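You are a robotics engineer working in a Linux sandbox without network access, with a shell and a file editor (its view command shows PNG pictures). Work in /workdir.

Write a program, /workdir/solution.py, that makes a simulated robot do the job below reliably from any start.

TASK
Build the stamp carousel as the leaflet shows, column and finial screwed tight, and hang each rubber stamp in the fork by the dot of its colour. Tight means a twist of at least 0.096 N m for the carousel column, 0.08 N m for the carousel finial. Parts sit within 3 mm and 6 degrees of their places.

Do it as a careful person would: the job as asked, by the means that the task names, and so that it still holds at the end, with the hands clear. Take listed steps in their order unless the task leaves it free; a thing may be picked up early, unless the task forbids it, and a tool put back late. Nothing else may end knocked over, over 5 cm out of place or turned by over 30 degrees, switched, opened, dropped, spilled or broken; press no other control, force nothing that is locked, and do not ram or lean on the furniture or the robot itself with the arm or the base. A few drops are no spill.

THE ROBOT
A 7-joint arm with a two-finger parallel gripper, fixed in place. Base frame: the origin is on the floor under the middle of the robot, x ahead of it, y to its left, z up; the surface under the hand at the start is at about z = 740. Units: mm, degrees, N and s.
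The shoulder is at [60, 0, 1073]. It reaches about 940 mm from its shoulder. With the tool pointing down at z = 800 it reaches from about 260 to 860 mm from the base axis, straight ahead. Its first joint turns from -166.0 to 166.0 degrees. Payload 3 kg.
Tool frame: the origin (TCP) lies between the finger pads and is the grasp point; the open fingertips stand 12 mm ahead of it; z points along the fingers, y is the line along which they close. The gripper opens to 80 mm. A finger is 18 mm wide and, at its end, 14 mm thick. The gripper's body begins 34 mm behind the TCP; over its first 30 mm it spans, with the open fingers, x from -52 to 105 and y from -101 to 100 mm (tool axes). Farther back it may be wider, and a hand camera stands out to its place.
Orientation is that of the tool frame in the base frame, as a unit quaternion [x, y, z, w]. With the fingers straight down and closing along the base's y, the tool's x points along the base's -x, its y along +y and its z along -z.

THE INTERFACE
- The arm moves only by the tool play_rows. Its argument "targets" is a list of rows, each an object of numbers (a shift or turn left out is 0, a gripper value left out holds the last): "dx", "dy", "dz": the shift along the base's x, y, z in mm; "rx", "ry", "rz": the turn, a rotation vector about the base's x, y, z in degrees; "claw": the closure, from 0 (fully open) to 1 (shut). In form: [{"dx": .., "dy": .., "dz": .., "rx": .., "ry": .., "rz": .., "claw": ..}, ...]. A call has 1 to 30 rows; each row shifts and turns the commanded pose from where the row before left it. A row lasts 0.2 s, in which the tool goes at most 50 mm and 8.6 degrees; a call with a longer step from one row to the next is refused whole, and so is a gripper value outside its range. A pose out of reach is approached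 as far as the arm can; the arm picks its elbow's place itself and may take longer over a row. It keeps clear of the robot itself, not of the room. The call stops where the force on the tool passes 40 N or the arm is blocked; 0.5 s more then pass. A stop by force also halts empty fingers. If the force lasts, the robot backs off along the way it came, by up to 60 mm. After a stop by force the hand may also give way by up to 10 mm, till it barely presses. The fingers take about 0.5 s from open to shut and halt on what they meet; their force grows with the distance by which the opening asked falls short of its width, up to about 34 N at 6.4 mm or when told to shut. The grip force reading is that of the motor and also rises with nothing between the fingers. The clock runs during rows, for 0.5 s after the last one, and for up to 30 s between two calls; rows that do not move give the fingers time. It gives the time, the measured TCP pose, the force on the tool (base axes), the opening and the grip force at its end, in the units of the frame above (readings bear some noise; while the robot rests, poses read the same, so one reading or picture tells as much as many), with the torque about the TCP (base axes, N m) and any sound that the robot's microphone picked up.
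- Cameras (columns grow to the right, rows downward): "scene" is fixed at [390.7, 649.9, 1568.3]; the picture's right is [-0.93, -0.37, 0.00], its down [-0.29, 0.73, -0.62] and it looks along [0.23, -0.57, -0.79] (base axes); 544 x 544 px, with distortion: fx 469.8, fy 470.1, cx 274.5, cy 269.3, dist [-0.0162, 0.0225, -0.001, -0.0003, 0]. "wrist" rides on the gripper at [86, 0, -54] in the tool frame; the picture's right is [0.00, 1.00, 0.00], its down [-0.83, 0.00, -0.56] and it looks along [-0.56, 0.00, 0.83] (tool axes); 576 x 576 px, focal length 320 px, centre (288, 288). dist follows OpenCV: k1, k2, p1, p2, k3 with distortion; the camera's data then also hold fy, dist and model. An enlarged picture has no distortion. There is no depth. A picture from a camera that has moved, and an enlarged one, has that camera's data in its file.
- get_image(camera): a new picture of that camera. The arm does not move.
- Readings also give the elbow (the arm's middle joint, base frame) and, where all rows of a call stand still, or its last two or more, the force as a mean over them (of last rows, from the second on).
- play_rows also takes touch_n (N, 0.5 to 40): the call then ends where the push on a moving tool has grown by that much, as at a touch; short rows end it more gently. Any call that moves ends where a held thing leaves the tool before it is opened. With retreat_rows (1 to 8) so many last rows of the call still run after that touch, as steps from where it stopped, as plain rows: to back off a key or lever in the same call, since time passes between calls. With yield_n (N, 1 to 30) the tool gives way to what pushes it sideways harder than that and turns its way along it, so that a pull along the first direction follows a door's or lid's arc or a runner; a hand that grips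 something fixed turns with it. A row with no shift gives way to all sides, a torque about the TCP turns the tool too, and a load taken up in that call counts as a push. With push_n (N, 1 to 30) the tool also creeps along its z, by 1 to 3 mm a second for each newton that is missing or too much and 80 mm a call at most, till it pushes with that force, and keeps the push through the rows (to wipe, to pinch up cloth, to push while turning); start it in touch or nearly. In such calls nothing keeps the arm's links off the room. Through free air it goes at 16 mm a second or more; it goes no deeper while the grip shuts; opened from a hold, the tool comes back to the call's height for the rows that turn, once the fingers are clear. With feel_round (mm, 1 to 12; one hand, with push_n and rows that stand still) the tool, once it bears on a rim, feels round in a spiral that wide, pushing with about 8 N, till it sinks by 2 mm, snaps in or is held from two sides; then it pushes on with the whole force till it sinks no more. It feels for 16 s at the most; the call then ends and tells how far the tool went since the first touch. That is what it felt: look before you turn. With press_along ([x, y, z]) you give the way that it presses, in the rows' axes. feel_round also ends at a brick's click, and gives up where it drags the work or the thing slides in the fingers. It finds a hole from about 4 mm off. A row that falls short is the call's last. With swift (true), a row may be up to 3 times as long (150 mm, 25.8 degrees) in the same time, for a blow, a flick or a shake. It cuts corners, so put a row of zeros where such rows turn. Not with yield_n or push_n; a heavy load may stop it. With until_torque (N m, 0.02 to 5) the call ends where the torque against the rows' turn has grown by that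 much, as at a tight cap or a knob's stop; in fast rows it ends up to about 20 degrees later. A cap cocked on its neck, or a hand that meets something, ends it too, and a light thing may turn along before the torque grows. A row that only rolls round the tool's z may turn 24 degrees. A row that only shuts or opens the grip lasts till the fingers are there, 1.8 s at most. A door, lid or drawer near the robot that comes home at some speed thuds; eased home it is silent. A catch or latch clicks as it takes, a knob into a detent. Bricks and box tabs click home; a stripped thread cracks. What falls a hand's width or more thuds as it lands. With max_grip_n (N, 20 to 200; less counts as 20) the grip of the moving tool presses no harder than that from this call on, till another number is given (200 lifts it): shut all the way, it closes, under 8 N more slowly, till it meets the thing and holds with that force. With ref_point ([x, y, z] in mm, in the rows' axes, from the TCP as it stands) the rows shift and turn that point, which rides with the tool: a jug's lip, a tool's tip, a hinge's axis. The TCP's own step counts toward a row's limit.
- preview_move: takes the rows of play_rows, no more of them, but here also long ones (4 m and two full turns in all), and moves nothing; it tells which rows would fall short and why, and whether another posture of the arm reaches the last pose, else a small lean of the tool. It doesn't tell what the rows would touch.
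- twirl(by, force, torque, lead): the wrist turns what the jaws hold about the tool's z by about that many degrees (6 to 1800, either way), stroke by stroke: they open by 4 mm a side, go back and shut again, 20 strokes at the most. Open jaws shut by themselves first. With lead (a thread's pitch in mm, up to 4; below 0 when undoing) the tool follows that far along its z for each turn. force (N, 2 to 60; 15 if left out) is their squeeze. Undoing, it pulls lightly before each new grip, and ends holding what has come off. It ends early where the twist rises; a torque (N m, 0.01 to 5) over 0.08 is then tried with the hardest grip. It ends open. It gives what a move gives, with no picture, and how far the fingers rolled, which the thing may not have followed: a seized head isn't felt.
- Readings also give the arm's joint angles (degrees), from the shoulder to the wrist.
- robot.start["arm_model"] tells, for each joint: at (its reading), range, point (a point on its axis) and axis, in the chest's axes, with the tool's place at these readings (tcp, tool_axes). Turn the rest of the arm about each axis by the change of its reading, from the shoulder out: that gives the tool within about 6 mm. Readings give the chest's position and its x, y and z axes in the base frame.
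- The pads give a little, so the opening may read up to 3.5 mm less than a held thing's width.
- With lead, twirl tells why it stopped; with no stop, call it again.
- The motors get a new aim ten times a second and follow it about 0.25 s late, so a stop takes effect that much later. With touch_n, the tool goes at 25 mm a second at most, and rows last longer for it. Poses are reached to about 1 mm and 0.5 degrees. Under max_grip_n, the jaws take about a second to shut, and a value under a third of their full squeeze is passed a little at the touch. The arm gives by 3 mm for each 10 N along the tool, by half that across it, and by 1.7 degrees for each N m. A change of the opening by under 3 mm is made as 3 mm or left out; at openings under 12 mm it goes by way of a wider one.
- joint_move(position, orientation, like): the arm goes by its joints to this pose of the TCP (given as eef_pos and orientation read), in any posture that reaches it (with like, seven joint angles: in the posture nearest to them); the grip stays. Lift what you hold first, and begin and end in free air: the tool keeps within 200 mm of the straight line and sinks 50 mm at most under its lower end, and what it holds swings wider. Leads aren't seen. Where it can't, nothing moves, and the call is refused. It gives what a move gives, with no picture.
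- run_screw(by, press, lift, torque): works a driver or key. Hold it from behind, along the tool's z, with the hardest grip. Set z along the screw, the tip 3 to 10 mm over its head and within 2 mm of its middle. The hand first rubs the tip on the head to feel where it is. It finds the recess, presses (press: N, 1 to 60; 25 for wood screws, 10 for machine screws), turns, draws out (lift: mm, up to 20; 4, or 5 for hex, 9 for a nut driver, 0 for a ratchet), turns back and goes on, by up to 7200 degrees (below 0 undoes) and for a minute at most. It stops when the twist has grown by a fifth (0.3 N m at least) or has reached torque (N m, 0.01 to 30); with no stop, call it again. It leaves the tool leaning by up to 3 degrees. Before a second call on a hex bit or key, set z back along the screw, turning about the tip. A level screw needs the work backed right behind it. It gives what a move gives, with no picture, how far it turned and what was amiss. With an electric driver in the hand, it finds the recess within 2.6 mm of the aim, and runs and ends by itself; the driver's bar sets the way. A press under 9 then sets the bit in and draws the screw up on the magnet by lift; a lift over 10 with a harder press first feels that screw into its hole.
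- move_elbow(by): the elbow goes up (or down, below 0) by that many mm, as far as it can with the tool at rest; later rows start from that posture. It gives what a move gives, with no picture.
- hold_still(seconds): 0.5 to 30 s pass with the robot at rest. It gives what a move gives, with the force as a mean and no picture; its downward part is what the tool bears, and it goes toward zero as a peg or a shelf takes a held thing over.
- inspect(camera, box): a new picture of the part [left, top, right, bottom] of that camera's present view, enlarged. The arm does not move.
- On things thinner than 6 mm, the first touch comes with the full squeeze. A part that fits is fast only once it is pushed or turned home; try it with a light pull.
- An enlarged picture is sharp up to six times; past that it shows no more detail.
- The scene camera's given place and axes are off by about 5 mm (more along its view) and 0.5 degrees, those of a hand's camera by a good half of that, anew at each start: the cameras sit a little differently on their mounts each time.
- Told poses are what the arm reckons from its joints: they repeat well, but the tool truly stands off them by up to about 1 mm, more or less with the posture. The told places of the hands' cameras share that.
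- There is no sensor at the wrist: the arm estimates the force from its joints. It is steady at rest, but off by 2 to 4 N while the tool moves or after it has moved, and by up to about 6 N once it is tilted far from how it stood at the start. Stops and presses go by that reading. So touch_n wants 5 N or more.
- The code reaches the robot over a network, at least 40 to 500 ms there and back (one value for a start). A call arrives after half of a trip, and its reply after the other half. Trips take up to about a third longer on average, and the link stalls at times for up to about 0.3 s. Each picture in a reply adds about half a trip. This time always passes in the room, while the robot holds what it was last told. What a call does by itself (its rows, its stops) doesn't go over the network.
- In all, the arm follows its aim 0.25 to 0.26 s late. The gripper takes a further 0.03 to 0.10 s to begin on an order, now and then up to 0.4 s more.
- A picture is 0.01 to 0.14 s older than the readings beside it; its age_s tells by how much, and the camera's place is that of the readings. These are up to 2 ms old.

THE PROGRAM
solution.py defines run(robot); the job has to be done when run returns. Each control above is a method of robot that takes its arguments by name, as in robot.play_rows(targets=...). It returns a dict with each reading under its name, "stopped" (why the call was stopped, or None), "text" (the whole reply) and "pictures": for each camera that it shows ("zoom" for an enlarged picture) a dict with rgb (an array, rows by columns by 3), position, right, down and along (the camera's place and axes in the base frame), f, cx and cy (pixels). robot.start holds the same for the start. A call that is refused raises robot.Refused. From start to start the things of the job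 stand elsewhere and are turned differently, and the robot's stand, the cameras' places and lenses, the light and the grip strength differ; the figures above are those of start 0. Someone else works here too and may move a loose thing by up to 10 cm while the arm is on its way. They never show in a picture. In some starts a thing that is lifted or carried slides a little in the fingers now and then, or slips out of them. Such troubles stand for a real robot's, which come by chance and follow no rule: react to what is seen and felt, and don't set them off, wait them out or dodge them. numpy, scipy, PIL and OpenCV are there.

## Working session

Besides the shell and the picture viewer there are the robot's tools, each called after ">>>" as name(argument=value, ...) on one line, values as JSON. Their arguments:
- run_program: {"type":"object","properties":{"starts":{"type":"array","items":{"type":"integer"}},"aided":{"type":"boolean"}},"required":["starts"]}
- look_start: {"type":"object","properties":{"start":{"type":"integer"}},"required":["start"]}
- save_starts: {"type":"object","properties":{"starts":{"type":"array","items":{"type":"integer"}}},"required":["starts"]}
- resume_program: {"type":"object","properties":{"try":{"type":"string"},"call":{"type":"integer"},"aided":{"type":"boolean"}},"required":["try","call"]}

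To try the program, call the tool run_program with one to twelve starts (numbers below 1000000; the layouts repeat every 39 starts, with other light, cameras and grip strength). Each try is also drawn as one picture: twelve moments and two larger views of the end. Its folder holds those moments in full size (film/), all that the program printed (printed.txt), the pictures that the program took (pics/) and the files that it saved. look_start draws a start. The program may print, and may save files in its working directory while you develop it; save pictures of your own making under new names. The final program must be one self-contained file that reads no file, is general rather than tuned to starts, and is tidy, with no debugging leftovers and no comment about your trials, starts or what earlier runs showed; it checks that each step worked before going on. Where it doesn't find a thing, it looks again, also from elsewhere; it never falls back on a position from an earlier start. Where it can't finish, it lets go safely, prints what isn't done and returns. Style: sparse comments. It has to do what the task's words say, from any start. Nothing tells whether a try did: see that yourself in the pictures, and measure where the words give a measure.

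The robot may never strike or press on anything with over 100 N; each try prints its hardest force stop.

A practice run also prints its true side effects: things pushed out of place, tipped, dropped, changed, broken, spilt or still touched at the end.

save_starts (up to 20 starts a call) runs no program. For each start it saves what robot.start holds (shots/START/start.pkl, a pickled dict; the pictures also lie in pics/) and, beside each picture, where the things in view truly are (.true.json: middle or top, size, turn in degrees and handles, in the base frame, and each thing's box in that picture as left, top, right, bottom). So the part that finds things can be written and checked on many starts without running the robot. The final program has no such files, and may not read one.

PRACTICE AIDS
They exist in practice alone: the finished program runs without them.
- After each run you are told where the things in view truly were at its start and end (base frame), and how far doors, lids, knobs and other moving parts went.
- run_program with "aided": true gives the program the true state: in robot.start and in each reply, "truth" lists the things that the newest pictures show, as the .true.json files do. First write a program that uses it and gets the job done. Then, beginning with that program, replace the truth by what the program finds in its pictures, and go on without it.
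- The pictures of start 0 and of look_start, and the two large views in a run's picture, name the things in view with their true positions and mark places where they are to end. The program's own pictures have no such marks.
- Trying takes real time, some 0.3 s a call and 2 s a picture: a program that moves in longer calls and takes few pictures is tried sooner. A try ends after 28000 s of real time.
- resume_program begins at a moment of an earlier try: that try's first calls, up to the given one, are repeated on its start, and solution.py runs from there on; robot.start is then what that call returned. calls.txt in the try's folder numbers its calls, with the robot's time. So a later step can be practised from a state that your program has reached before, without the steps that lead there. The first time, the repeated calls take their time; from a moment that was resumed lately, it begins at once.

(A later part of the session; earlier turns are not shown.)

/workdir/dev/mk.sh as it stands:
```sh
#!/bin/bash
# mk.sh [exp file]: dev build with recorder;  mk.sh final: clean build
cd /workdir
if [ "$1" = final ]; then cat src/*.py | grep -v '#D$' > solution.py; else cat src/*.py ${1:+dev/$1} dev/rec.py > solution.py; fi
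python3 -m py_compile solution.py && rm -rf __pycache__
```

```bash
cd /workdir && wc -l src/*.py && cat src/f_job.py
```

```text
   244 src/a_base.py
   178 src/b_arm.py
   437 src/c_vision.py
   431 src/d_cell.py
   465 src/e_handle.py
   428 src/f_job.py
  2183 total


class Job(Handler):
    """The steps of the leaflet."""
    FIRST_STAMPS = ("black", "white", "red", "orange", "yellow")

    def __init__(self, robot):
        super().__init__(robot)
        self.home = self.hand.aim
        self.kit = [self.column, self.wheel, self.collar, self.finial, *self.stamps]
        self.undone = {part.name for part in self.kit}

    @property
    def hung(self):
        return [stamp for stamp in self.stamps if stamp.fitted]

    @property
    def has_time(self):
        return self.hand.reply["time_s"] < TIME_LIMIT

    # The stand

    def measure_fitted(self, part):
        """Looks at a part on the stand. One that is no longer there counts as lost."""
        seen = self.look_at(part, 5, 3) or self.look_at(part, 10, 6)
        if not seen:
            part.forget()
            raise Trouble(f"the {part.name} did not stay on the stand")
        if not seen.plumb:
            part.p, part.R, part.fitted = seen.p, seen.R, False
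            raise Trouble(f"the {part.name} sits askew on its pin")
        return seen

    def mounting(self, part, grasp, first=False):
        """The best attitude in which to bring a part on to the stand with this grasp, or None."""
        obstacles, load, best = self.others(part, *self.assembly), self.load(grasp), (-np.inf, None)
        for yaw in range(0, 360, 12):
            p, R = self.carrying(self.seat(part)[0], turn(Z, yaw), grasp)
            merit = None if R[2, 2] > -0.5 else self.workable(p, R, 75 * Z, 40, obstacles, load, self.assembly)
            if merit is not None:
                merit -= abs(wrap(bearing(R[:, 1]) + 90 - self.front)) / 40
                if part.kind == "wheel":
                    merit -= abs(wrap(yaw + self.dots.angles[self.FIRST_STAMPS[0]] - self.front)) / 15
                best = max(best, (merit, yaw), key=lambda item: item[0])
                if first:
                    break
        return None if best[1] is None else turn(Z, best[1])

    def suits_mounting(self, grip, part, quick=False):
        if quick:
            return grip.lean <= 0 if part.upright else grip.spin == 0 and grip.lean < -30
        return self.mounting(part, grip.grasp(part), first=True) is not None

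    def mount(self, part, least_depth):
        """Fetches a part and leaves it resting on its pin, at least `least_depth` below the pin's top."""
        self.find_stand()
        if part in (self.column, self.wheel):
            self.clear_round_stand()
        self.fetch(part, self.suits_mounting)
        hand, R = self.hand, self.mounting(part, self.grasp)
        if R is None:
            raise Trouble(f"the {part.name} cannot be brought on as it is held")
        try:
            self.travel(*self.carrying(self.seat(part)[1] + 25 * Z, R))
            self.measure_grasp()
            if self.wheel.fitted:
                self.measure_wheel(part, 8)
            elif part is self.column and settle(self.foot.at(self.foot.p), [hand.picture()], 3, others=[part])[0] < 0.3:
                raise Trouble("the foot has been moved")
            self.lower(part, R, least_depth)
        except Trouble:
            seat, pin = self.seat(part)
            if norm(flat(hand.p - pin)) < 15:
                hand.shift((pin[2] - seat[2] + 30) * Z, 30)
                if not self.held:  # it may have fallen into place
                    part.p, part.R, part.fitted = seat, R, True
            raise
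        self.let_go()
        seat, _ = self.seat(part)
        part.p, part.R, part.fitted = flat(seat) + max(part.p[2], seat[2]) * Z, R, True

    def put_on(self, part, least_depth):
        """Mounts a part unless it is on its pin already, where one that is nowhere else may well be."""
        below = {self.collar: self.wheel, self.finial: self.collar}.get(part)
        if below and not below.fitted:
            self.fit_slipped_on(below)
        if self.foot.p is not None:
            if part.p is None:
                part.p, part.R = self.seat(part)[0], np.eye(3)
            part.fitted |= part.plumb and norm(flat(part.p - self.foot.p)) < 6
        if not part.fitted:
            self.mount(part, least_depth)

    def lower(self, part, R, least_depth):
        hand, (seat, pin) = self.hand, self.seat(part)
        self.check(hand.line(*self.carrying(pin + 4 * Z, R), 30))
        self.measure_grasp()
        self.check(hand.line(*self.carrying(pin + 3 * Z, R), 10))
        hand.line(*self.carrying(seat - 6 * Z, R), 8, touch_n=7)
        for options in ({}, {"feel_round": 4}, None):
            self.measure_grasp()
            print("   mount", part.name, part.p - pin, hand.force, (hand.stopped or "")[:60])  #D
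            if part.p[2] < seat[2] - 4:
                break
            if pin[2] - part.p[2] >= least_depth and norm(flat(part.p - pin)) < 3:
                return
            if options is not None:
                hand.call("play_rows", targets=[{}] * 10, push_n=9, press_along=[0, 0, -1], **options)
        raise Trouble(f"the {part.name} does not go on its pin")

    def screw_down(self, part, pitch):
        hand, (height, diameter) = self.hand, GRIPS[part.kind]
        seen = self.measure_fitted(part)
        self.centre_stand(seen)
        spot, R = seen.world((height + 5) * Z), tool(self.front + 180 + 120)
        self.travel(spot + 45 * Z, R, diameter + 18)
        tight, gripped = False, hand.line(spot, R, 25, touch_n=12) and hand.shut_on(diameter)
        if gripped:
            hand.line(flat(self.foot.p) + spot[2] * Z, R, 10)
            for _ in range(6):
                hand.call("twirl", by=1500, force=15, torque=0.06, lead=pitch)
                print("   twirl", hand.p, hand.q[6], hand.stopped, hand.reply.get("fingers rolled"))  #D
                tight = hand.stopped and self.tighten(pitch)
                if tight:
                    break
        hand.jaws(diameter + 18)
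        self.check(hand.shift(60 * Z, 60))
        if not gripped:
            part.forget()
            raise Trouble(f"the fingers did not close on the {part.name}")
        if tight:
            part.p = self.seat(part)[0]
        seen = self.measure_fitted(part)
        if not tight or seen.p[2] - part.p[2] > 1.5:
            raise Trouble(f"the {part.name} is not screwed home")

    def tighten(self, pitch):
        """Turns on while pressing, so that the foot holds; then tries whether the thread bears the twist."""
        hand = self.hand
        back = min(hand.q[6] + 120, 160)
        self.check(hand.line(hand.aim[0], turn(Z, back) @ hand.aim[1]))
        hand.jaws(0)
        hand.call("play_rows", targets=[{}] * 4, push_n=10)
        hand.call("play_rows", targets=[{"rz": -2}] * 20, push_n=10, until_torque=0.3)
        print("   press", hand.p, hand.q[6], (hand.stopped or "")[:60])  #D
        hand.jaws(hand.width + 10)
        hand.call("twirl", by=90, force=15, torque=0.12, lead=pitch)
        print("   proof", hand.p, hand.q[6], hand.stopped, hand.reply.get("fingers rolled"))  #D
        return "twist" in (hand.stopped or "") and abs(hand.reply["fingers rolled"]) < 40

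    def fit_screwed(self, part, least_depth, pitch):
        self.put_on(part, least_depth)
        self.screw_down(part, pitch)

    def fit_slipped_on(self, part):
        seat, pin = self.seat(part)
        self.put_on(part, pin[2] - seat[2] - 2.5)
        seen = self.measure_fitted(part)
        self.centre_stand(seen)
        high = seen.p[2] - self.seat(part)[0][2]
        if high > 2.5:
            self.travel(2 * seen.middle - seen.p + 60 * Z, tool(self.front + 180), 15)
            self.hand.shift(-(50 + high) * Z, 20, touch_n=10)
            self.hand.shift(70 * Z, 60)
            raise Trouble(f"the {part.name} had not slid all the way down")

    def out_of_the_way(self, part):
        """Whether a part will be in sight and easy to pick up with the wheel on."""
        distance = np.inf if part.p is None else norm(flat(part.middle - self.foot.p))
        wheels = [self.wheel.at(self.seat(self.wheel)[0] - drop * Z, np.eye(3)) for drop in (-25, -12, 0, 20, 42)]
        obstacles = self.others(part, self.wheel) + wheels
        return distance > 260 or (distance > 150 and self.best_grip(part, plain_grip, obstacles, first=True))

    def clear_round_stand(self):
        """Moves away whatever the next part of the stand would hide or shut in."""
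        def may_stay(part):
            columns = [self.column.at(self.foot.p + v, np.eye(3)) for v in ring(8, BOSS_TOP, 4)]
            return self.out_of_the_way(part) or (not self.column.fitted and self.best_grip(
                part, plain_grip, self.others(*self.loose) + columns, first=True))

        for part in 4 * [*self.stamps, self.collar, self.finial]:
            if not may_stay(part):
                self.sight(part)
                if not may_stay(part):
                    self.free_up(part, self.out_of_the_way)

    # The stamps

    def off_front(self, stamp):
        return wrap(bearing(self.fork(stamp)[1][:, 1]) - self.front)

    def fit_wheel(self, views, wide):
        """Brings the assembly into line with the mounted wheel as it is seen. Returns whether it was."""
        trial = self.wheel.at(self.wheel.p)
        above = [other for other in (self.collar, self.finial, *self.stamps) if other.fitted or other is self.held]
        if wide:
            seek(trial, views, 8, 2, [turn(Z, yaw) for yaw in range(-18, 19, 2)], others=above)
        adjust([(trial, views)], [2, 2, 1, 1, 1, 8], [3, 2, 1.5, 1, 0.7, 0.6, 0.6], others=above)
        edge, _ = agreement(trial, views, above)
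        print("   wheel", round(edge, 2), trial.p - self.wheel.p, rotvec(trial.R @ self.wheel.R.T), trial.R[:, 2])  #D
        if edge > 0.55:
            self.dots.align(trial, views, above)
            self.centre_stand(trial)
        return edge > 0.55

    def measure_wheel(self, part, span=3):
        """Finds the mounted wheel in a picture that also shows the given part."""
        if self.held:
            self.check()
            self.track()
        view = self.hand.close_up(np.vstack([self.wheel.world(ring(DOT_RADIUS + 6, PLATE)), part.hull_points()]), 5)
        if self.held and part.kind == "stamp":
            self.measure_grasp(view)
        if not (self.fit_wheel([view], span > 3) or self.fit_wheel([view], True)):
            raise Trouble("the wheel is not where it was")
        return view

    def suits_hanging(self, grip, stamp, quick=False):
        spin = abs(grip.spin) if stamp.label_known else min(abs(grip.spin), 180 - abs(grip.spin))
        return stamp.upright and spin <= 30 and -15 < grip.lean <= 0

    def hang_pose(self, stamp, radius, lift):
        return self.carrying(*self.fork(stamp, radius, lift))

    def take_as_hung(self, stamp):
        (stamp.p, stamp.R), stamp.fitted = self.fork(stamp), True

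    def bring_in(self, stamp, following):
        """Fetches a stamp and slides it into its fork, then turns the wheel by it for the one that follows."""
        hand = self.hand
        self.fetch(stamp, self.suits_hanging)
        self.travel(*self.hang_pose(stamp, 145, LIFT))
        for radius in (145, 120):
            self.measure_wheel(stamp, 8 if radius > 130 else 3)
            if norm(self.hang_pose(stamp, radius, LIFT)[0] - hand.p) > 25:
                self.travel(*self.hang_pose(stamp, 145, LIFT))
            if not self.arm.rolls_freely(hand.aim, self.hang_pose(stamp, SEAT_RADIUS, 0)):
                raise Trouble(f"the {stamp.colour} fork is turned away")
            self.check(hand.line(*self.hang_pose(stamp, 120 if radius > 130 else 114, LIFT), 30))
        here = self.off_front(stamp)
        there = np.clip(here + wrap(HANDY - self.off_front(following)), *TURN_RANGE) if following else here
        self.seat_stamp(stamp, there - here)

    def seat_stamp(self, stamp, angle, lift=LIFT):
        """Moves the held stamp to the end of its fork and leaves it there, having turned the wheel by `angle`."""
        hand = self.hand
        try:
            self.check(hand.line(*self.hang_pose(stamp, SEAT_RADIUS + 0.7 * lift, lift), 20, touch_n=8))
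            if abs(angle) > 3:
                self.check(hand.orbit(self.wheel.p, angle))
                self.centre_stand(self.wheel.at(self.wheel.p, turn(Z, angle) @ self.wheel.R))
            self.measure_grasp()
            self.check(hand.line(*self.hang_pose(stamp, SEAT_RADIUS, 0.55 * lift), 15))
            self.check(hand.line(*self.hang_pose(stamp, SEAT_RADIUS, 0.2), 10))
        except Trouble:
            outward = flat(hand.p - self.wheel.p)
            if self.held and norm(outward) > 94:
                hand.shift(55 * unit(outward), 25, touch_n=15)
                raise
            if self.held:
                hand.shift(min(self.hang_pose(stamp, SEAT_RADIUS, 0)[0][2] - hand.p[2], 0) * Z, 10, touch_n=7)
                self.let_go(50)
            else:  # it may have fallen into its fork
                hand.shift(50 * Z, 60)
            self.take_as_hung(stamp)
            raise
        self.let_go(50)
        self.take_as_hung(stamp)

    def find_hung(self, stamp):
        """The pose of a stamp in its fork, seen from where its block shows under the rim. If not there, it is lost."""
        for sides in ((0, 14, -14, 28, -28), (18, -18, 32, -32)):
            outward = self.front + self.off_front(stamp)
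            poses = ((self.wheel.p + radius * heading(outward + side) + height * Z, tool(outward + side + 180))
                     for radius, height in ((125, 48), (108, 64), (92, 72)) for side in sides)
            if not self.reach_any(pose for pose in poses if self.arm.rolls_freely(pose)):
                raise NoWay(f"the {stamp.colour} fork cannot be looked at")
            view, best = self.measure_wheel(stamp, 8), (0.55, None)
            others = [self.wheel] + [other for other in self.hung if other is not stamp]
            for span, yaws in ((3, range(-12, 13, 4)), (21, range(-90, 90, 6))):
                trial = stamp.at(stamp.p)
                seek(trial, [view], span, 1.5, [turn(Z, yaw) for yaw in yaws], others=others)
                adjust([(trial, [view])], [3, 3, 0, 1.5, 1.5, 6], [3, 2, 1.5, 1, 0.7, 0.6], stamp.R, others)
                edge, colour = agreement(trial, [view], others)
                print("   hung", stamp.name, round(edge, 2), round(colour, 2), np.array(self.misfit(trial)), rotvec(stamp.R.T @ trial.R))  #D
                if edge > best[0] and colour > 0.05:
                    best = (edge + 0.02, trial)
            if best[1]:
                return best[1]
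        stamp.forget()
        raise Trouble(f"the {stamp.name} is not in its fork")

    def misfit(self, seen):
        """How far a hung stamp is out from the end of its fork, and how far it is turned."""
        p, R = self.fork(seen)
        return ((seen.world(KNOB_BASE * Z) - p) @ R)[1], norm(rotvec(R.T @ seen.R))

    def seat_again(self, stamp, seen, angle=0.0):
        """Takes hold of a hung stamp, turns the wheel by it and seats it anew. Returns False if there is no grip."""
        lift = LIFT if angle or self.misfit(seen)[0] > 5 else 2.0
        seen = seen.at(seen.p, turn(Z, bearing(seen.R[:, 0])))
        for grip in (Grip(spin, 0) for spin in (0, 15, -15, 30, -30)):
            poses = [grip.pose(seen), grip.pose(stamp)]
            if self.arm.rolls_freely(*poses) and all(
                    self.workable(*pose, 50 * Z, 34, self.others(*self.assembly)) is not None for pose in poses):
                self.travel(poses[0][0] + 50 * Z, poses[0][1], 34)
                stamp.p, stamp.R = seen.p, seen.R
                self.close_on(stamp, grip, 50 * Z)
                stamp.fitted = False
                self.hand.shift(lift * Z, 15)
                self.seat_stamp(stamp, angle, lift)
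                return True
        return False

    def touch_up(self, stamp):
        """Looks at a hung stamp and puts it straight if need be."""
        for _ in range(4):
            with contextlib.suppress(NoWay):
                seen = self.find_hung(stamp)
                out, turned = self.misfit(seen)
                if out < 2.4 and turned < 4.3:
                    return
                if self.seat_again(stamp, seen):
                    continue
            self.bring_round(stamp)
        raise Trouble(f"the {stamp.name} is not well seated")

    def bring_round(self, stamp):
        """Turns the wheel, by stamps that hang in it, till this stamp's fork is on the near side."""
        low, high = TURN_RANGE
        for _ in range(3):
            off = self.off_front(stamp)
            turns = [(end - self.off_front(other), other) for other in self.hung for end in range(low, high + 1, 5)
                     if low - 10 < self.off_front(other) < high + 15]
            if low - 5 < off < high + 10 or not turns:
                return
            angle, handle = min(turns, key=lambda item: abs(wrap(off + item[0] - HANDY)) + abs(item[0]) / 10)
            if abs(angle) > 10 and self.seat_again(handle, self.find_hung(handle), angle):
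                self.touch_up(handle)

    def hang(self, stamp, following=None):
        if stamp.p is None:  # not to be found on the table
            self.take_as_hung(stamp)
        if not stamp.fitted:
            self.bring_round(stamp)
            self.bring_in(stamp, following)
        self.touch_up(stamp)

    def hang_all(self, first, later):
        waiting = list(first)
        while waiting:
            stamp = min(waiting, key=lambda other: abs(wrap(self.off_front(other) - HANDY)))
            waiting.remove(stamp)
            following = min(waiting or later, default=None,
                            key=lambda other: abs(wrap(self.off_front(other) - self.off_front(stamp) - 5)))
            self.attempt(stamp, self.hang, following)

    def review(self):
        """Goes round the wheel and sees to every stamp. Returns whether all were found as they should be."""
        def roll(stamp):
            return self.arm.roll(*Grip(0, 0).pose(stamp.at(*self.fork(stamp))))

        handled = self.handled
        for stamp in sorted(self.stamps, key=roll):
            self.attempt(stamp, self.hang)
        return self.handled == handled

    # The whole job

    def persist(self, step, *arguments):
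        """Tries a step several times. Returns whether it worked."""
        for count in range(8):
            if not self.has_time:
                break
            try:
                if count:
                    self.hand.unwind()
                if self.held:
                    self.release()
                if count and self.wheel.fitted and self.collar.fitted:
                    self.find_stand()
                self.find_lost()
                step(*arguments)
                return True
            except Exception as trouble:
                print("Trying again:", trouble)
                if not isinstance(trouble, Trouble): import traceback; print(traceback.format_exc())  #D
        return False

    def attempt(self, part, step, *arguments):
        print(f"   == {part.name} at", self.hand.reply["time_s"])  #D
        if self.has_time:
            self.undone.add(part.name)
        if self.persist(step, part, *arguments):
            self.undone.remove(part.name)
        return part.name not in self.undone

    def build(self):
        if not (self.persist(self.first_look)
                and self.attempt(self.column, self.fit_screwed, 5, 1.25)
                and self.attempt(self.wheel, self.fit_slipped_on)
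                and self.attempt(self.collar, self.fit_slipped_on)
                and self.attempt(self.finial, self.fit_screwed, 2, 1.0)):
            return
        first = [stamp for stamp in self.stamps if stamp.colour in self.FIRST_STAMPS]
        later = [stamp for stamp in self.stamps if stamp not in first]
        self.hang_all(first, later)
        self.hang_all(later, [])
        for _ in range(6):
            if self.review():
                return

    def withdraw(self):
        try:
            if self.held:
                self.release()
            self.travel(*self.home)
        except Trouble:
            if not self.held:
                self.hand.shift(80 * Z)


def run(robot):
    job = Job(robot)
    job.build()
    job.withdraw()
    undone = [part.name for part in job.kit if part.name in job.undone or not part.fitted]
    print("Not done: " + ", ".join(undone) if undone else "The carousel is built and all stamps hang.")
```

```bash
cd /workdir && export OMP_NUM_THREADS=1 && dev/mk.sh final && grep -c '#D' solution.py; awk 'length>120' solution.py; grep -n 'open(\|pickle\|truth\|traceback\|imwrite\|\.save' solution.py; grep -n 'print(' solution.py; wc -l solution.py; md5sum solution.py; cp -r src dev/old/src_037; cp solution.py dev/old/solution_037.py; head -30 solution.py
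```

```text
0
2118:                print("Trying again:", trouble)
2158:    print("Not done: " + ", ".join(undone) if undone else "The carousel is built and all stamps hang.")
2158 solution.py
e7f3076977a6c894a4d11cc00982e712  solution.py
"""Builds the stamp carousel and hangs the stamps. Units: mm, degrees, N."""
import contextlib
import copy
import functools
import itertools
import typing

import cv2
import numpy as np
from scipy.ndimage import gaussian_filter1d
from scipy.optimize import linear_sum_assignment
from scipy.spatial.transform import Rotation

X, Y, Z = np.eye(3)
DOWN = np.diag([-1.0, 1.0, -1.0])


def turn(axis, degrees=1.0):
    return cv2.Rodrigues(np.radians(np.asarray(axis, float) * degrees))[0]


def rotvec(R):
    return np.degrees(Rotation.from_matrix(R).as_rotvec())


def norm(v):
    return float(np.linalg.norm(v))


def unit(v):
```

>>> run_program(starts=[100,101,102,103,104,105,106,107,108,109,110,111], aided=false)

```text
start 100: the program ran to its end; ended at 1663 s after 981 calls; force stops 0; side effects: none; picture: runs/037_start100/film.png
truly, at the start (base frame, mm): carousel wheel middle [689.0, 382.0, 755.0], turned -7.0 degrees; brass collar middle [507.0, 144.0, 744.0], turned -29.0 degrees; red rubber stamp middle [495.0, -120.0, 776.0], turned -119.0 degrees; orange rubber stamp middle [662.0, -184.0, 776.0], turned 177.0 degrees; yellow rubber stamp middle [617.0, -39.0, 776.0], turned -152.0 degrees; green rubber stamp middle [712.0, -6.0, 776.0], turned -38.0 degrees; blue rubber stamp middle [754.0, -57.0, 776.0], turned -6.0 degrees; purple rubber stamp middle [669.0, -126.0, 776.0], turned 25.0 degrees; pink rubber stamp middle [378.0, -277.0, 776.0], turned 49.0 degrees; brown rubber stamp middle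 [578.0, -288.0, 776.0], turned 33.0 degrees; black rubber stamp middle [512.0, -293.0, 776.0], turned -104.0 degrees; white rubber stamp middle [466.0, -51.0, 776.0], turned 69.0 degrees; carousel column middle [406.0, 201.0, 757.0], turned -88.0 degrees; carousel finial middle [540.0, 239.0, 755.0], turned 33.0 degrees; carousel foot middle [610.0, 100.0, 761.0], turned -90.0 degrees
truly, at the end (base frame, mm): carousel wheel middle [610.0, 99.0, 883.0], turned -168.0 degrees; brass collar middle [610.0, 99.0, 903.0], turned -89.0 degrees; red rubber stamp middle [593.0, 179.0, 861.0], turned -168.0 degrees; orange rubber stamp middle [550.0, 154.0, 861.0], turned -133.0 degrees; yellow rubber stamp middle [530.0, 108.0, 861.0], turned -97.0 degrees; green rubber stamp middle [540.0, 59.0, 861.0], turned -60.0 degrees; blue rubber stamp middle [578.0, 25.0, 861.0], turned -24.0 degrees; purple rubber stamp middle [628.0, 20.0, 861.0], turned 11.0 degrees; pink rubber stamp middle [672.0, 45.0, 861.0], turned 49.0 degrees; brown rubber stamp middle [692.0, 92.0, 861.0], turned 84.0 degrees; black rubber stamp middle [682.0, 141.0, 861.0], turned 120.0 degrees; white rubber stamp middle [644.0, 174.0, 861.0], turned 156.0 degrees; carousel column middle [610.0, 99.0, 843.0], turned -1.0 degrees; carousel finial middle [610.0, 99.0, 923.0], turned -28.0 degrees; carousel foot middle [610.0, 99.0, 761.0], turned -90.0 degrees
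Trying again: the pink stamp slipped out of the fingers
The carousel is built and all stamps hang.

start 101: the program ran to its end; ended at 1557 s after 867 calls; force stops 0; side effects: none; picture: runs/037_start101/film.png
truly, at the start (base frame, mm): carousel wheel middle [719.0, 467.0, 755.0], turned 114.0 degrees; brass collar middle [455.0, 478.0, 744.0], turned 21.0 degrees; red rubber stamp middle [575.0, -113.0, 776.0], turned 80.0 degrees; orange rubber stamp middle [684.0, -134.0, 776.0], turned 49.0 degrees; yellow rubber stamp middle [467.0, 98.0, 776.0], turned 71.0 degrees; green rubber stamp middle [609.0, 36.0, 776.0], turned -121.0 degrees; blue rubber stamp middle [693.0, 80.0, 776.0], turned -59.0 degrees; purple rubber stamp middle [820.0, 71.0, 776.0], turned -132.0 degrees; pink rubber stamp middle [393.0, -118.0, 776.0], turned -10.0 degrees; brown rubber stamp middle [564.0, -239.0, 776.0], turned 41.0 degrees; black rubber stamp middle [717.0, -222.0, 776.0], turned 102.0 degrees; white rubber stamp middle [658.0, -83.0, 776.0], turned -175.0 degrees; carousel column middle [476.0, 225.0, 757.0], turned 158.0 degrees; carousel finial middle [475.0, 329.0, 755.0], turned 9.0 degrees; carousel foot middle [660.0, 200.0, 761.0], turned -90.0 degrees
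truly, at the end (base frame, mm): carousel wheel middle [660.0, 200.0, 883.0], turned -160.0 degrees; brass collar middle [660.0, 200.0, 903.0], turned 158.0 degrees; red rubber stamp middle [632.0, 276.0, 861.0], turned -160.0 degrees; orange rubber stamp middle [593.0, 246.0, 861.0], turned -126.0 degrees; yellow rubber stamp middle [579.0, 198.0, 861.0], turned -90.0 degrees; green rubber stamp middle [596.0, 150.0, 861.0], turned -52.0 degrees; blue rubber stamp middle [638.0, 122.0, 861.0], turned -16.0 degrees; purple rubber stamp middle [689.0, 123.0, 861.0], turned 20.0 degrees; pink rubber stamp middle [728.0, 155.0, 861.0], turned 56.0 degrees; brown rubber stamp middle [742.0, 203.0, 861.0], turned 93.0 degrees; black rubber stamp middle [726.0, 251.0, 861.0], turned 129.0 degrees; white rubber stamp middle [683.0, 279.0, 861.0], turned 163.0 degrees; carousel column middle [660.0, 200.0, 843.0], turned -23.0 degrees; carousel finial middle [660.0, 200.0, 923.0], turned 19.0 degrees; carousel foot middle [660.0, 200.0, 761.0], turned -90.0 degrees
The carousel is built and all stamps hang.

start 102: the program ran to its end; ended at 1884 s after 1017 calls; force stops 0; side effects: none; picture: runs/037_start102/film.png
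truly, at the start (base frame, mm): carousel wheel middle [643.0, 610.0, 755.0], turned -125.0 degrees; brass collar middle [719.0, 313.0, 744.0], turned -119.0 degrees; red rubber stamp middle [683.0, -65.0, 776.0], turned -85.0 degrees; orange rubber stamp middle [631.0, 1.0, 776.0], turned -88.0 degrees; yellow rubber stamp middle [537.0, 141.0, 776.0], turned -71.0 degrees; green rubber stamp middle [530.0, 79.0, 776.0], turned -170.0 degrees; blue rubber stamp middle [594.0, 119.0, 776.0], turned 123.0 degrees; purple rubber stamp middle [674.0, 52.0, 776.0], turned 83.0 degrees; pink rubber stamp middle [520.0, -93.0, 776.0], turned -153.0 degrees; brown rubber stamp middle [536.0, -212.0, 776.0], turned 63.0 degrees; black rubber stamp middle [664.0, -144.0, 776.0], turned -1.0 degrees; white rubber stamp middle [449.0, -33.0, 776.0], turned -66.0 degrees; carousel column middle [613.0, 421.0, 757.0], turned 175.0 degrees; carousel finial middle [480.0, 320.0, 755.0], turned -39.0 degrees; carousel foot middle [610.0, 250.0, 761.0], turned -90.0 degrees
truly, at the end (base frame, mm): carousel wheel middle [610.0, 249.0, 883.0], turned -153.0 degrees; brass collar middle [610.0, 249.0, 903.0], turned -88.0 degrees; red rubber stamp middle [573.0, 324.0, 861.0], turned -154.0 degrees; orange rubber stamp middle [538.0, 287.0, 861.0], turned -119.0 degrees; yellow rubber stamp middle [530.0, 238.0, 861.0], turned -83.0 degrees; green rubber stamp middle [553.0, 191.0, 861.0], turned -45.0 degrees; blue rubber stamp middle [598.0, 169.0, 861.0], turned -9.0 degrees; purple rubber stamp middle [648.0, 176.0, 861.0], turned 26.0 degrees; pink rubber stamp middle [683.0, 212.0, 861.0], turned 63.0 degrees; brown rubber stamp middle [692.0, 262.0, 861.0], turned 99.0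 degrees; black rubber stamp middle [669.0, 307.0, 861.0], turned 135.0 degrees; white rubber stamp middle [624.0, 331.0, 861.0], turned 171.0 degrees; carousel column middle [610.0, 249.0, 843.0], turned -13.0 degrees; carousel finial middle [610.0, 249.0, 923.0], turned -20.0 degrees; carousel foot middle [610.0, 249.0, 761.0], turned -91.0 degrees
The carousel is built and all stamps hang.

start 103: the program ran to its end; ended at 1959 s after 949 calls; force stops 0; side effects: none; picture: runs/037_start103/film.png
truly, at the start (base frame, mm): carousel wheel middle [607.0, 653.0, 755.0], turned 75.0 degrees; brass collar middle [450.0, 489.0, 744.0], turned -37.0 degrees; red rubber stamp middle [624.0, -33.0, 776.0], turned 109.0 degrees; orange rubber stamp middle [645.0, 79.0, 776.0], turned -128.0 degrees; yellow rubber stamp middle [381.0, 181.0, 776.0], turned -59.0 degrees; green rubber stamp middle [477.0, 143.0, 776.0], turned -170.0 degrees; blue rubber stamp middle [613.0, 158.0, 776.0], turned -172.0 degrees; purple rubber stamp middle [739.0, 227.0, 776.0], turned 48.0 degrees; pink rubber stamp middle [569.0, -29.0, 776.0], turned 3.0 degrees; brown rubber stamp middle [494.0, -155.0, 776.0], turned -168.0 degrees; black rubber stamp middle [617.0, -96.0, 776.0], turned 85.0 degrees; white rubber stamp middle [494.0, 40.0, 776.0], turned -37.0 degrees; carousel column middle [384.0, 375.0, 757.0], turned -173.0 degrees; carousel finial middle [552.0, 421.0, 755.0], turned 116.0 degrees; carousel foot middle [610.0, 300.0, 761.0], turned -90.0 degrees
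truly, at the end (base frame, mm): carousel wheel middle [610.0, 300.0, 883.0], turned -149.0 degrees; brass collar middle [610.0, 300.0, 903.0], turned -26.0 degrees; red rubber stamp middle [569.0, 370.0, 861.0], turned -149.0 degrees; orange rubber stamp middle [536.0, 333.0, 861.0], turned -115.0 degrees; yellow rubber stamp middle [531.0, 283.0, 861.0], turned -81.0 degrees; green rubber stamp middle [557.0, 240.0, 861.0], turned -42.0 degrees; blue rubber stamp middle [603.0, 219.0, 861.0], turned -5.0 degrees; purple rubber stamp middle [652.0, 230.0, 861.0], turned 30.0 degrees; pink rubber stamp middle [687.0, 267.0, 861.0], turned 66.0 degrees; brown rubber stamp middle [691.0, 318.0, 861.0], turned 102.0 degrees; black rubber stamp middle [664.0, 362.0, 861.0], turned 138.0 degrees; white rubber stamp middle [618.0, 382.0, 861.0], turned 174.0 degrees; carousel column middle [610.0, 300.0, 843.0], turned -14.0 degrees; carousel finial middle [610.0, 300.0, 923.0], turned 18.0 degrees; carousel foot middle [610.0, 300.0, 761.0], turned -90.0 degrees
The carousel is built and all stamps hang.

start 104: the program ran to its end; ended at 1657 s after 917 calls; force stops 0; side effects: none; picture: runs/037_start104/film.png
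truly, at the start (base frame, mm): carousel wheel middle [749.0, 541.0, 755.0], turned 84.0 degrees; brass collar middle [582.0, 363.0, 744.0], turned 74.0 degrees; red rubber stamp middle [687.0, -79.0, 776.0], turned 179.0 degrees; orange rubber stamp middle [913.0, 20.0, 776.0], turned 177.0 degrees; yellow rubber stamp middle [600.0, 71.0, 776.0], turned 146.0 degrees; green rubber stamp middle [706.0, 50.0, 776.0], turned 83.0 degrees; blue rubber stamp middle [773.0, 5.0, 776.0], turned -139.0 degrees; purple rubber stamp middle [748.0, -52.0, 776.0], turned 31.0 degrees; pink rubber stamp middle [544.0, -88.0, 776.0], turned -113.0 degrees; brown rubber stamp middle [618.0, -174.0, 776.0], turned -14.0 degrees; black rubber stamp middle [745.0, -137.0, 776.0], turned -94.0 degrees; white rubber stamp middle [608.0, -71.0, 776.0], turned -92.0 degrees; carousel column middle [445.0, 314.0, 757.0], turned -48.0 degrees; carousel finial middle [502.0, 469.0, 755.0], turned -58.0 degrees
truly, at the end (base frame, mm): carousel wheel middle [710.0, 200.0, 883.0], turned -163.0 degrees; brass collar middle [710.0, 200.0, 903.0], turned -37.0 degrees; red rubber stamp middle [686.0, 277.0, 861.0], turned -162.0 degrees; orange rubber stamp middle [645.0, 249.0, 861.0], turned -127.0 degrees; yellow rubber stamp middle [629.0, 201.0, 861.0], turned -92.0 degrees; green rubber stamp middle [645.0, 153.0, 861.0], turned -54.0 degrees; blue rubber stamp middle [685.0, 123.0, 861.0], turned -18.0 degrees; purple rubber stamp middle [735.0, 123.0, 861.0], turned 17.0 degrees; pink rubber stamp middle [776.0, 152.0, 861.0], turned 53.0 degrees; brown rubber stamp middle [792.0, 200.0, 861.0], turned 90.0 degrees; black rubber stamp middle [778.0, 248.0, 861.0], turned 125.0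 degrees; white rubber stamp middle [736.0, 277.0, 861.0], turned 162.0 degrees; carousel column middle [710.0, 200.0, 843.0], turned -47.0 degrees; carousel finial middle [710.0, 200.0, 923.0], turned -137.0 degrees
The carousel is built and all stamps hang.

start 105: the program ran to its end; ended at 1584 s after 871 calls; force stops 0; side effects: none; picture: runs/037_start105/film.png
truly, at the start (base frame, mm): carousel wheel middle [749.0, 555.0, 755.0], turned 95.0 degrees; brass collar middle [548.0, 544.0, 744.0], turned 105.0 degrees; red rubber stamp middle [597.0, -186.0, 776.0], turned -97.0 degrees; orange rubber stamp middle [759.0, -119.0, 776.0], turned -88.0 degrees; yellow rubber stamp middle [530.0, -73.0, 776.0], turned -99.0 degrees; green rubber stamp middle [705.0, 18.0, 776.0], turned -80.0 degrees; blue rubber stamp middle [549.0, 19.0, 776.0], turned 51.0 degrees; purple rubber stamp middle [832.0, 47.0, 776.0], turned 158.0 degrees; pink rubber stamp middle [607.0, -127.0, 776.0], turned -161.0 degrees; brown rubber stamp middle [536.0, -199.0, 776.0], turned -171.0 degrees; black rubber stamp middle [674.0, -137.0, 776.0], turned -58.0 degrees; white rubber stamp middle [468.0, -153.0, 776.0], turned -129.0 degrees; carousel column middle [420.0, 182.0, 757.0], turned -16.0 degrees; carousel finial middle [492.0, 253.0, 755.0], turned -54.0 degrees
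truly, at the end (base frame, mm): carousel wheel middle [661.0, 151.0, 883.0], turned -165.0 degrees; brass collar middle [660.0, 151.0, 903.0], turned -37.0 degrees; red rubber stamp middle [639.0, 230.0, 861.0], turned -165.0 degrees; orange rubber stamp middle [597.0, 203.0, 861.0], turned -130.0 degrees; yellow rubber stamp middle [580.0, 156.0, 861.0], turned -94.0 degrees; green rubber stamp middle [592.0, 107.0, 861.0], turned -57.0 degrees; blue rubber stamp middle [632.0, 75.0, 861.0], turned -21.0 degrees; purple rubber stamp middle [682.0, 73.0, 861.0], turned 15.0 degrees; pink rubber stamp middle [724.0, 100.0, 861.0], turned 51.0 degrees; brown rubber stamp middle [743.0, 148.0, 861.0], turned 87.0 degrees; black rubber stamp middle [730.0, 196.0, 861.0], turned 123.0 degrees; white rubber stamp middle [690.0, 227.0, 861.0], turned 159.0 degrees; carousel column middle [660.0, 152.0, 843.0], turned -26.0 degrees; carousel finial middle [660.0, 152.0, 923.0], turned -36.0 degrees
The carousel is built and all stamps hang.

start 106: the program ran to its end; ended at 1648 s after 920 calls; force stops 0; side effects: none; picture: runs/037_start106/film.png
truly, at the start (base frame, mm): carousel wheel middle [408.0, 702.0, 755.0], turned -6.0 degrees; brass collar middle [232.0, 466.0, 744.0], turned -146.0 degrees; red rubber stamp middle [688.0, 98.0, 776.0], turned 25.0 degrees; orange rubber stamp middle [797.0, 191.0, 776.0], turned -29.0 degrees; yellow rubber stamp middle [618.0, 139.0, 776.0], turned 16.0 degrees; green rubber stamp middle [599.0, 216.0, 776.0], turned -156.0 degrees; blue rubber stamp middle [764.0, 247.0, 776.0], turned 43.0 degrees; purple rubber stamp middle [915.0, 245.0, 776.0], turned 37.0 degrees; pink rubber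 stamp middle [819.0, 116.0, 776.0], turned -10.0 degrees; brown rubber stamp middle [779.0, -5.0, 776.0], turned -21.0 degrees; black rubber stamp middle [934.0, 184.0, 776.0], turned 168.0 degrees; white rubber stamp middle [590.0, 43.0, 776.0], turned 149.0 degrees; carousel column middle [429.0, 386.0, 757.0], turned -43.0 degrees; carousel finial middle [318.0, 254.0, 755.0], turned 81.0 degrees
truly, at the end (base frame, mm): carousel wheel middle [644.0, 360.0, 883.0], turned -147.0 degrees; brass collar middle [643.0, 360.0, 903.0], turned 107.0 degrees; red rubber stamp middle [599.0, 428.0, 861.0], turned -147.0 degrees; orange rubber stamp middle [568.0, 390.0, 861.0], turned -113.0 degrees; yellow rubber stamp middle [565.0, 340.0, 861.0], turned -76.0 degrees; green rubber stamp middle [592.0, 298.0, 861.0], turned -39.0 degrees; blue rubber stamp middle [639.0, 279.0, 861.0], turned -3.0 degrees; purple rubber stamp middle [688.0, 292.0, 861.0], turned 33.0 degrees; pink rubber stamp middle [720.0, 332.0, 861.0], turned 69.0 degrees; brown rubber stamp middle [723.0, 382.0, 861.0], turned 106.0 degrees; black rubber stamp middle [696.0, 424.0, 861.0], turned 141.0 degrees; white rubber stamp middle [648.0, 441.0, 861.0], turned 177.0 degrees; carousel column middle [643.0, 361.0, 843.0], turned -34.0 degrees; carousel finial middle [643.0, 361.0, 923.0], turned 75.0 degrees
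The carousel is built and all stamps hang.

start 107: the program ran to its end; ended at 1594 s after 926 calls; force stops 0; side effects: none; picture: runs/037_start107/film.png
truly, at the start (base frame, mm): carousel wheel middle [593.0, 541.0, 755.0], turned -68.0 degrees; brass collar middle [797.0, 254.0, 744.0], turned 62.0 degrees; red rubber stamp middle [736.0, -121.0, 776.0], turned -112.0 degrees; orange rubber stamp middle [612.0, -85.0, 776.0], turned -113.0 degrees; yellow rubber stamp middle [428.0, 45.0, 776.0], turned 20.0 degrees; green rubber stamp middle [727.0, -51.0, 776.0], turned -60.0 degrees; blue rubber stamp middle [711.0, 56.0, 776.0], turned -28.0 degrees; purple rubber stamp middle [797.0, -57.0, 776.0], turned -37.0 degrees; pink rubber stamp middle [467.0, -115.0, 776.0], turned -25.0 degrees; brown rubber stamp middle [673.0, -125.0, 776.0], turned 33.0 degrees; black rubber stamp middle [580.0, -237.0, 776.0], turned 17.0 degrees; white rubber stamp middle [478.0, -32.0, 776.0], turned 14.0 degrees; carousel column middle [503.0, 164.0, 757.0], turned -95.0 degrees; carousel finial middle [590.0, 315.0, 755.0], turned 64.0 degrees; carousel foot middle [660.0, 200.0, 761.0], turned -90.0 degrees
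truly, at the end (base frame, mm): carousel wheel middle [660.0, 200.0, 883.0], turned -160.0 degrees; brass collar middle [660.0, 200.0, 903.0], turned 65.0 degrees; red rubber stamp middle [633.0, 276.0, 861.0], turned -160.0 degrees; orange rubber stamp middle [593.0, 246.0, 861.0], turned -125.0 degrees; yellow rubber stamp middle [579.0, 197.0, 861.0], turned -89.0 degrees; green rubber stamp middle [597.0, 149.0, 861.0], turned -52.0 degrees; blue rubber stamp middle [639.0, 121.0, 861.0], turned -15.0 degrees; purple rubber stamp middle [689.0, 123.0, 861.0], turned 20.0 degrees; pink rubber stamp middle [729.0, 155.0, 861.0], turned 56.0 degrees; brown rubber stamp middle [742.0, 203.0, 861.0], turned 92.0 degrees; black rubber stamp middle [726.0, 250.0, 861.0], turned 129.0 degrees; white rubber stamp middle [682.0, 278.0, 861.0], turned 164.0 degrees; carousel column middle [660.0, 200.0, 843.0], turned -23.0 degrees; carousel finial middle [660.0, 200.0, 923.0], turned -86.0 degrees; carousel foot middle [660.0, 200.0, 761.0], turned -90.0 degrees
The carousel is built and all stamps hang.

start 108: the program ran to its end; ended at 1667 s after 954 calls; force stops 0; side effects: none; picture: runs/037_start108/film.png
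truly, at the start (base frame, mm): carousel wheel middle [676.0, 392.0, 755.0], turned -84.0 degrees; brass collar middle [322.0, 258.0, 744.0], turned 142.0 degrees; red rubber stamp middle [501.0, -296.0, 776.0], turned 150.0 degrees; orange rubber stamp middle [668.0, -242.0, 776.0], turned 8.0 degrees; yellow rubber stamp middle [629.0, -182.0, 776.0], turned 88.0 degrees; green rubber stamp middle [504.0, -64.0, 776.0], turned -62.0 degrees; blue rubber stamp middle [579.0, -128.0, 776.0], turned 44.0 degrees; purple rubber stamp middle [686.0, -126.0, 776.0], turned -14.0 degrees; pink rubber stamp middle [406.0, -237.0, 776.0], turned 3.0 degrees; brown rubber stamp middle [644.0, -435.0, 776.0], turned 31.0 degrees; black rubber stamp middle [643.0, -341.0, 776.0], turned -22.0 degrees; white rubber stamp middle [479.0, -220.0, 776.0], turned -137.0 degrees; carousel column middle [462.0, 113.0, 757.0], turned -56.0 degrees; carousel finial middle [536.0, 222.0, 755.0], turned -12.0 degrees
truly, at the end (base frame, mm): carousel wheel middle [609.0, 1.0, 883.0], turned 39.0 degrees; brass collar middle [609.0, 1.0, 903.0], turned 83.0 degrees; red rubber stamp middle [662.0, -64.0, 861.0], turned 40.0 degrees; orange rubber stamp middle [690.0, -20.0, 861.0], turned 76.0 degrees; yellow rubber stamp middle [687.0, 31.0, 861.0], turned 111.0 degrees; green rubber stamp middle [655.0, 69.0, 861.0], turned 146.0 degrees; blue rubber stamp middle [605.0, 82.0, 861.0], turned -178.0 degrees; purple rubber stamp middle [558.0, 65.0, 861.0], turned -142.0 degrees; pink rubber stamp middle [531.0, 23.0, 861.0], turned -106.0 degrees; brown rubber stamp middle [534.0, -28.0, 861.0], turned -69.0 degrees; black rubber stamp middle [566.0, -67.0, 861.0], turned -33.0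 degrees; white rubber stamp middle [614.0, -81.0, 861.0], turned 3.0 degrees; carousel column middle [609.0, 0.0, 843.0], turned -11.0 degrees; carousel finial middle [609.0, 0.0, 923.0], turned 155.0 degrees
Trying again: the fingers did not close on the wheel
The carousel is built and all stamps hang.

start 109: the program ran to its end; ended at 1900 s after 873 calls; force stops 0; side effects: none; picture: runs/037_start109/film.png
truly, at the start (base frame, mm): carousel wheel middle [756.0, 536.0, 755.0], turned -69.0 degrees; brass collar middle [560.0, 274.0, 744.0], turned 134.0 degrees; red rubber stamp middle [766.0, 32.0, 776.0], turned -2.0 degrees; orange rubber stamp middle [633.0, -42.0, 776.0], turned -98.0 degrees; yellow rubber stamp middle [589.0, 70.0, 776.0], turned -12.0 degrees; green rubber stamp middle [796.0, 86.0, 776.0], turned -93.0 degrees; blue rubber stamp middle [656.0, 124.0, 776.0], turned 5.0 degrees; purple rubber stamp middle [726.0, 111.0, 776.0], turned -100.0 degrees; pink rubber stamp middle [533.0, -91.0, 776.0], turned 175.0 degrees; brown rubber stamp middle [601.0, -143.0, 776.0], turned -67.0 degrees; black rubber stamp middle [762.0, -29.0, 776.0], turned 6.0 degrees; white rubber stamp middle [455.0, 68.0, 776.0], turned -159.0 degrees; carousel column middle [426.0, 422.0, 757.0], turned -165.0 degrees; carousel finial middle [548.0, 471.0, 755.0], turned -50.0 degrees
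truly, at the end (base frame, mm): carousel wheel middle [710.0, 250.0, 883.0], turned 59.0 degrees; brass collar middle [710.0, 250.0, 903.0], turned 163.0 degrees; red rubber stamp middle [781.0, 208.0, 861.0], turned 59.0 degrees; orange rubber stamp middle [793.0, 258.0, 861.0], turned 96.0 degrees; yellow rubber stamp middle [772.0, 305.0, 861.0], turned 131.0 degrees; green rubber stamp middle [728.0, 330.0, 861.0], turned 167.0 degrees; blue rubber stamp middle [679.0, 326.0, 861.0], turned -157.0 degrees; purple rubber stamp middle [640.0, 293.0, 861.0], turned -122.0 degrees; pink rubber stamp middle [629.0, 244.0, 861.0], turned -85.0 degrees; brown rubber stamp middle [648.0, 197.0, 861.0], turned -49.0 degrees; black rubber stamp middle [692.0, 171.0, 861.0], turned -13.0 degrees; white rubber stamp middle [742.0, 175.0, 861.0], turned 24.0 degrees; carousel column middle [710.0, 250.0, 843.0], turned -47.0 degrees; carousel finial middle [710.0, 250.0, 923.0], turned 130.0 degrees
Trying again: the green stamp slipped out of the fingers
The carousel is built and all stamps hang.

start 110: the program ran to its end; ended at 1829 s after 885 calls; force stops 0; side effects: none; picture: runs/037_start110/film.png
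truly, at the start (base frame, mm): carousel wheel middle [714.0, 504.0, 755.0], turned 3.0 degrees; brass collar middle [498.0, 381.0, 744.0], turned 81.0 degrees; red rubber stamp middle [616.0, -189.0, 776.0], turned -100.0 degrees; orange rubber stamp middle [709.0, -185.0, 776.0], turned -82.0 degrees; yellow rubber stamp middle [530.0, 50.0, 776.0], turned -147.0 degrees; green rubber stamp middle [506.0, -62.0, 776.0], turned 68.0 degrees; blue rubber stamp middle [754.0, -32.0, 776.0], turned 143.0 degrees; purple rubber stamp middle [690.0, -74.0, 776.0], turned 62.0 degrees; pink rubber stamp middle [436.0, -219.0, 776.0], turned 8.0 degrees; brown rubber stamp middle [519.0, -315.0, 776.0], turned 25.0 degrees; black rubber stamp middle [767.0, -274.0, 776.0], turned -110.0 degrees; white rubber stamp middle [566.0, -81.0, 776.0], turned -158.0 degrees; carousel column middle [510.0, 235.0, 757.0], turned -155.0 degrees; carousel finial middle [572.0, 394.0, 755.0], turned -90.0 degrees; carousel foot middle [660.0, 100.0, 761.0], turned -90.0 degrees
truly, at the end (base frame, mm): carousel wheel middle [659.0, 101.0, 883.0], turned -169.0 degrees; brass collar middle [659.0, 101.0, 903.0], turned 76.0 degrees; red rubber stamp middle [643.0, 181.0, 861.0], turned -169.0 degrees; orange rubber stamp middle [600.0, 157.0, 861.0], turned -133.0 degrees; yellow rubber stamp middle [579.0, 111.0, 861.0], turned -99.0 degrees; green rubber stamp middle [588.0, 61.0, 861.0], turned -61.0 degrees; blue rubber stamp middle [625.0, 27.0, 861.0], turned -25.0 degrees; purple rubber stamp middle [675.0, 20.0, 861.0], turned 11.0 degrees; pink rubber stamp middle [720.0, 45.0, 861.0], turned 47.0 degrees; brown rubber stamp middle [741.0, 91.0, 861.0], turned 83.0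 degrees; black rubber stamp middle [732.0, 141.0, 861.0], turned 120.0 degrees; white rubber stamp middle [694.0, 174.0, 861.0], turned 155.0 degrees; carousel column middle [659.0, 101.0, 843.0], turned 1.0 degrees; carousel finial middle [659.0, 101.0, 923.0], turned -55.0 degrees; carousel foot middle [659.0, 101.0, 761.0], turned -89.0 degrees
The carousel is built and all stamps hang.

start 111: the program ran to its end; ended at 1667 s after 950 calls; force stops 0; side effects: none; picture: runs/037_start111/film.png
truly, at the start (base frame, mm): carousel wheel middle [730.0, 566.0, 755.0], turned 113.0 degrees; brass collar middle [683.0, 265.0, 744.0], turned -21.0 degrees; red rubber stamp middle [556.0, -121.0, 776.0], turned -81.0 degrees; orange rubber stamp middle [620.0, -116.0, 776.0], turned -101.0 degrees; yellow rubber stamp middle [467.0, 130.0, 776.0], turned -128.0 degrees; green rubber stamp middle [479.0, -9.0, 776.0], turned 70.0 degrees; blue rubber stamp middle [662.0, 41.0, 776.0], turned -110.0 degrees; purple rubber stamp middle [754.0, -57.0, 776.0], turned -123.0 degrees; pink rubber stamp middle [581.0, -189.0, 776.0], turned -1.0 degrees; brown rubber stamp middle [527.0, -264.0, 776.0], turned -11.0 degrees; black rubber stamp middle [765.0, -141.0, 776.0], turned -58.0 degrees; white rubber stamp middle [425.0, -132.0, 776.0], turned 120.0 degrees; carousel column middle [432.0, 307.0, 757.0], turned 76.0 degrees; carousel finial middle [324.0, 385.0, 755.0], turned 172.0 degrees; carousel foot middle [610.0, 150.0, 761.0], turned -90.0 degrees
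truly, at the end (base frame, mm): carousel wheel middle [610.0, 150.0, 883.0], turned -163.0 degrees; brass collar middle [610.0, 150.0, 903.0], turned 53.0 degrees; red rubber stamp middle [587.0, 228.0, 861.0], turned -163.0 degrees; orange rubber stamp middle [546.0, 200.0, 861.0], turned -128.0 degrees; yellow rubber stamp middle [529.0, 152.0, 861.0], turned -93.0 degrees; green rubber stamp middle [543.0, 103.0, 861.0], turned -55.0 degrees; blue rubber stamp middle [584.0, 73.0, 861.0], turned -19.0 degrees; purple rubber stamp middle [634.0, 72.0, 861.0], turned 17.0 degrees; pink rubber stamp middle [676.0, 101.0, 861.0], turned 53.0 degrees; brown rubber stamp middle [692.0, 148.0, 861.0], turned 89.0 degrees; black rubber stamp middle [678.0, 197.0, 861.0], turned 125.0 degrees; white rubber stamp middle [637.0, 227.0, 861.0], turned 161.0 degrees; carousel column middle [610.0, 150.0, 843.0], turned -1.0 degrees; carousel finial middle [610.0, 150.0, 923.0], turned 106.0 degrees; carousel foot middle [610.0, 150.0, 761.0], turned -91.0 degrees
The carousel is built and all stamps hang.
```

```bash
cd /workdir && md5sum solution.py dev/old/solution_037.py && ls runs/037_start106 runs/037_start106/film && cat runs/037_start106/printed.txt | head -20 && grep -c . runs/037_start106/calls.txt && grep -n 'twirl' runs/037_start106/calls.txt | head -20; cat dev/audit.py
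```

```text
e7f3076977a6c894a4d11cc00982e712  solution.py
e7f3076977a6c894a4d11cc00982e712  dev/old/solution_037.py
runs/037_start106:
calls.txt
film
film.png
pics
printed.txt
solution.py

runs/037_start106/film:
00_0s.png
01_52s.png
02_79s.png
03_117s.png
04_229s.png
05_381s.png
06_472s.png
07_738s.png
08_1010s.png
09_1316s.png
10_1459s.png
11_1648s.png
The carousel is built and all stamps hang.
919
100:100 228.7 s twirl
101:101 274.6 s twirl
107:107 299.8 s twirl
278:278 629.5 s twirl
279:279 691.5 s twirl
280:280 738.0 s twirl
286:286 761.5 s twirl
"""Notable things in the logs of a batch."""
import sys
exec(open('/workdir/dev/load.py').read())
for d in sorted(glob.glob(f'/workdir/runs/{sys.argv[1]}_*')):
    run=d.split('/')[-1]; L=open(d+'/log.txt').read().splitlines(); C=calls(run)
    F=max(norm(r['wrist_force']) for n,k,r in C if isinstance(r,dict) and 'wrist_force' in r)
    proof=[l.split()[-1] for l in L if ' proof ' in l]
    last={}
    for l in L:
        m=re.search(r'hung (\w+) stamp ([\d.]+) [\d.]+ \[\s*(\S+)\s+(\S+)\s*\]',l)
        if m and float(m[2])>.55: last[m[1]]=(float(m[3]),float(m[4]))
    v=np.array(list(last.values())) if last else np.zeros((1,2))
    odd=sorted({(r['stopped'] or '')[:60] for n,k,r in C if isinstance(r,dict) and r.get('stopped') and not re.search('as much as was asked|torque|twist|left the tool',r['stopped'])})
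    print(run,'F %.0f'%F,'proof',proof,'out %.1f..%.1f turn %.1f'%(v[:,0].min(),v[:,0].max(),v[:,1].max()),'propped',sum('propped' in l for l in L),'astray',sum('astray' in l for l in L),'realign',sum('realigned' in l for l in L),odd)
```

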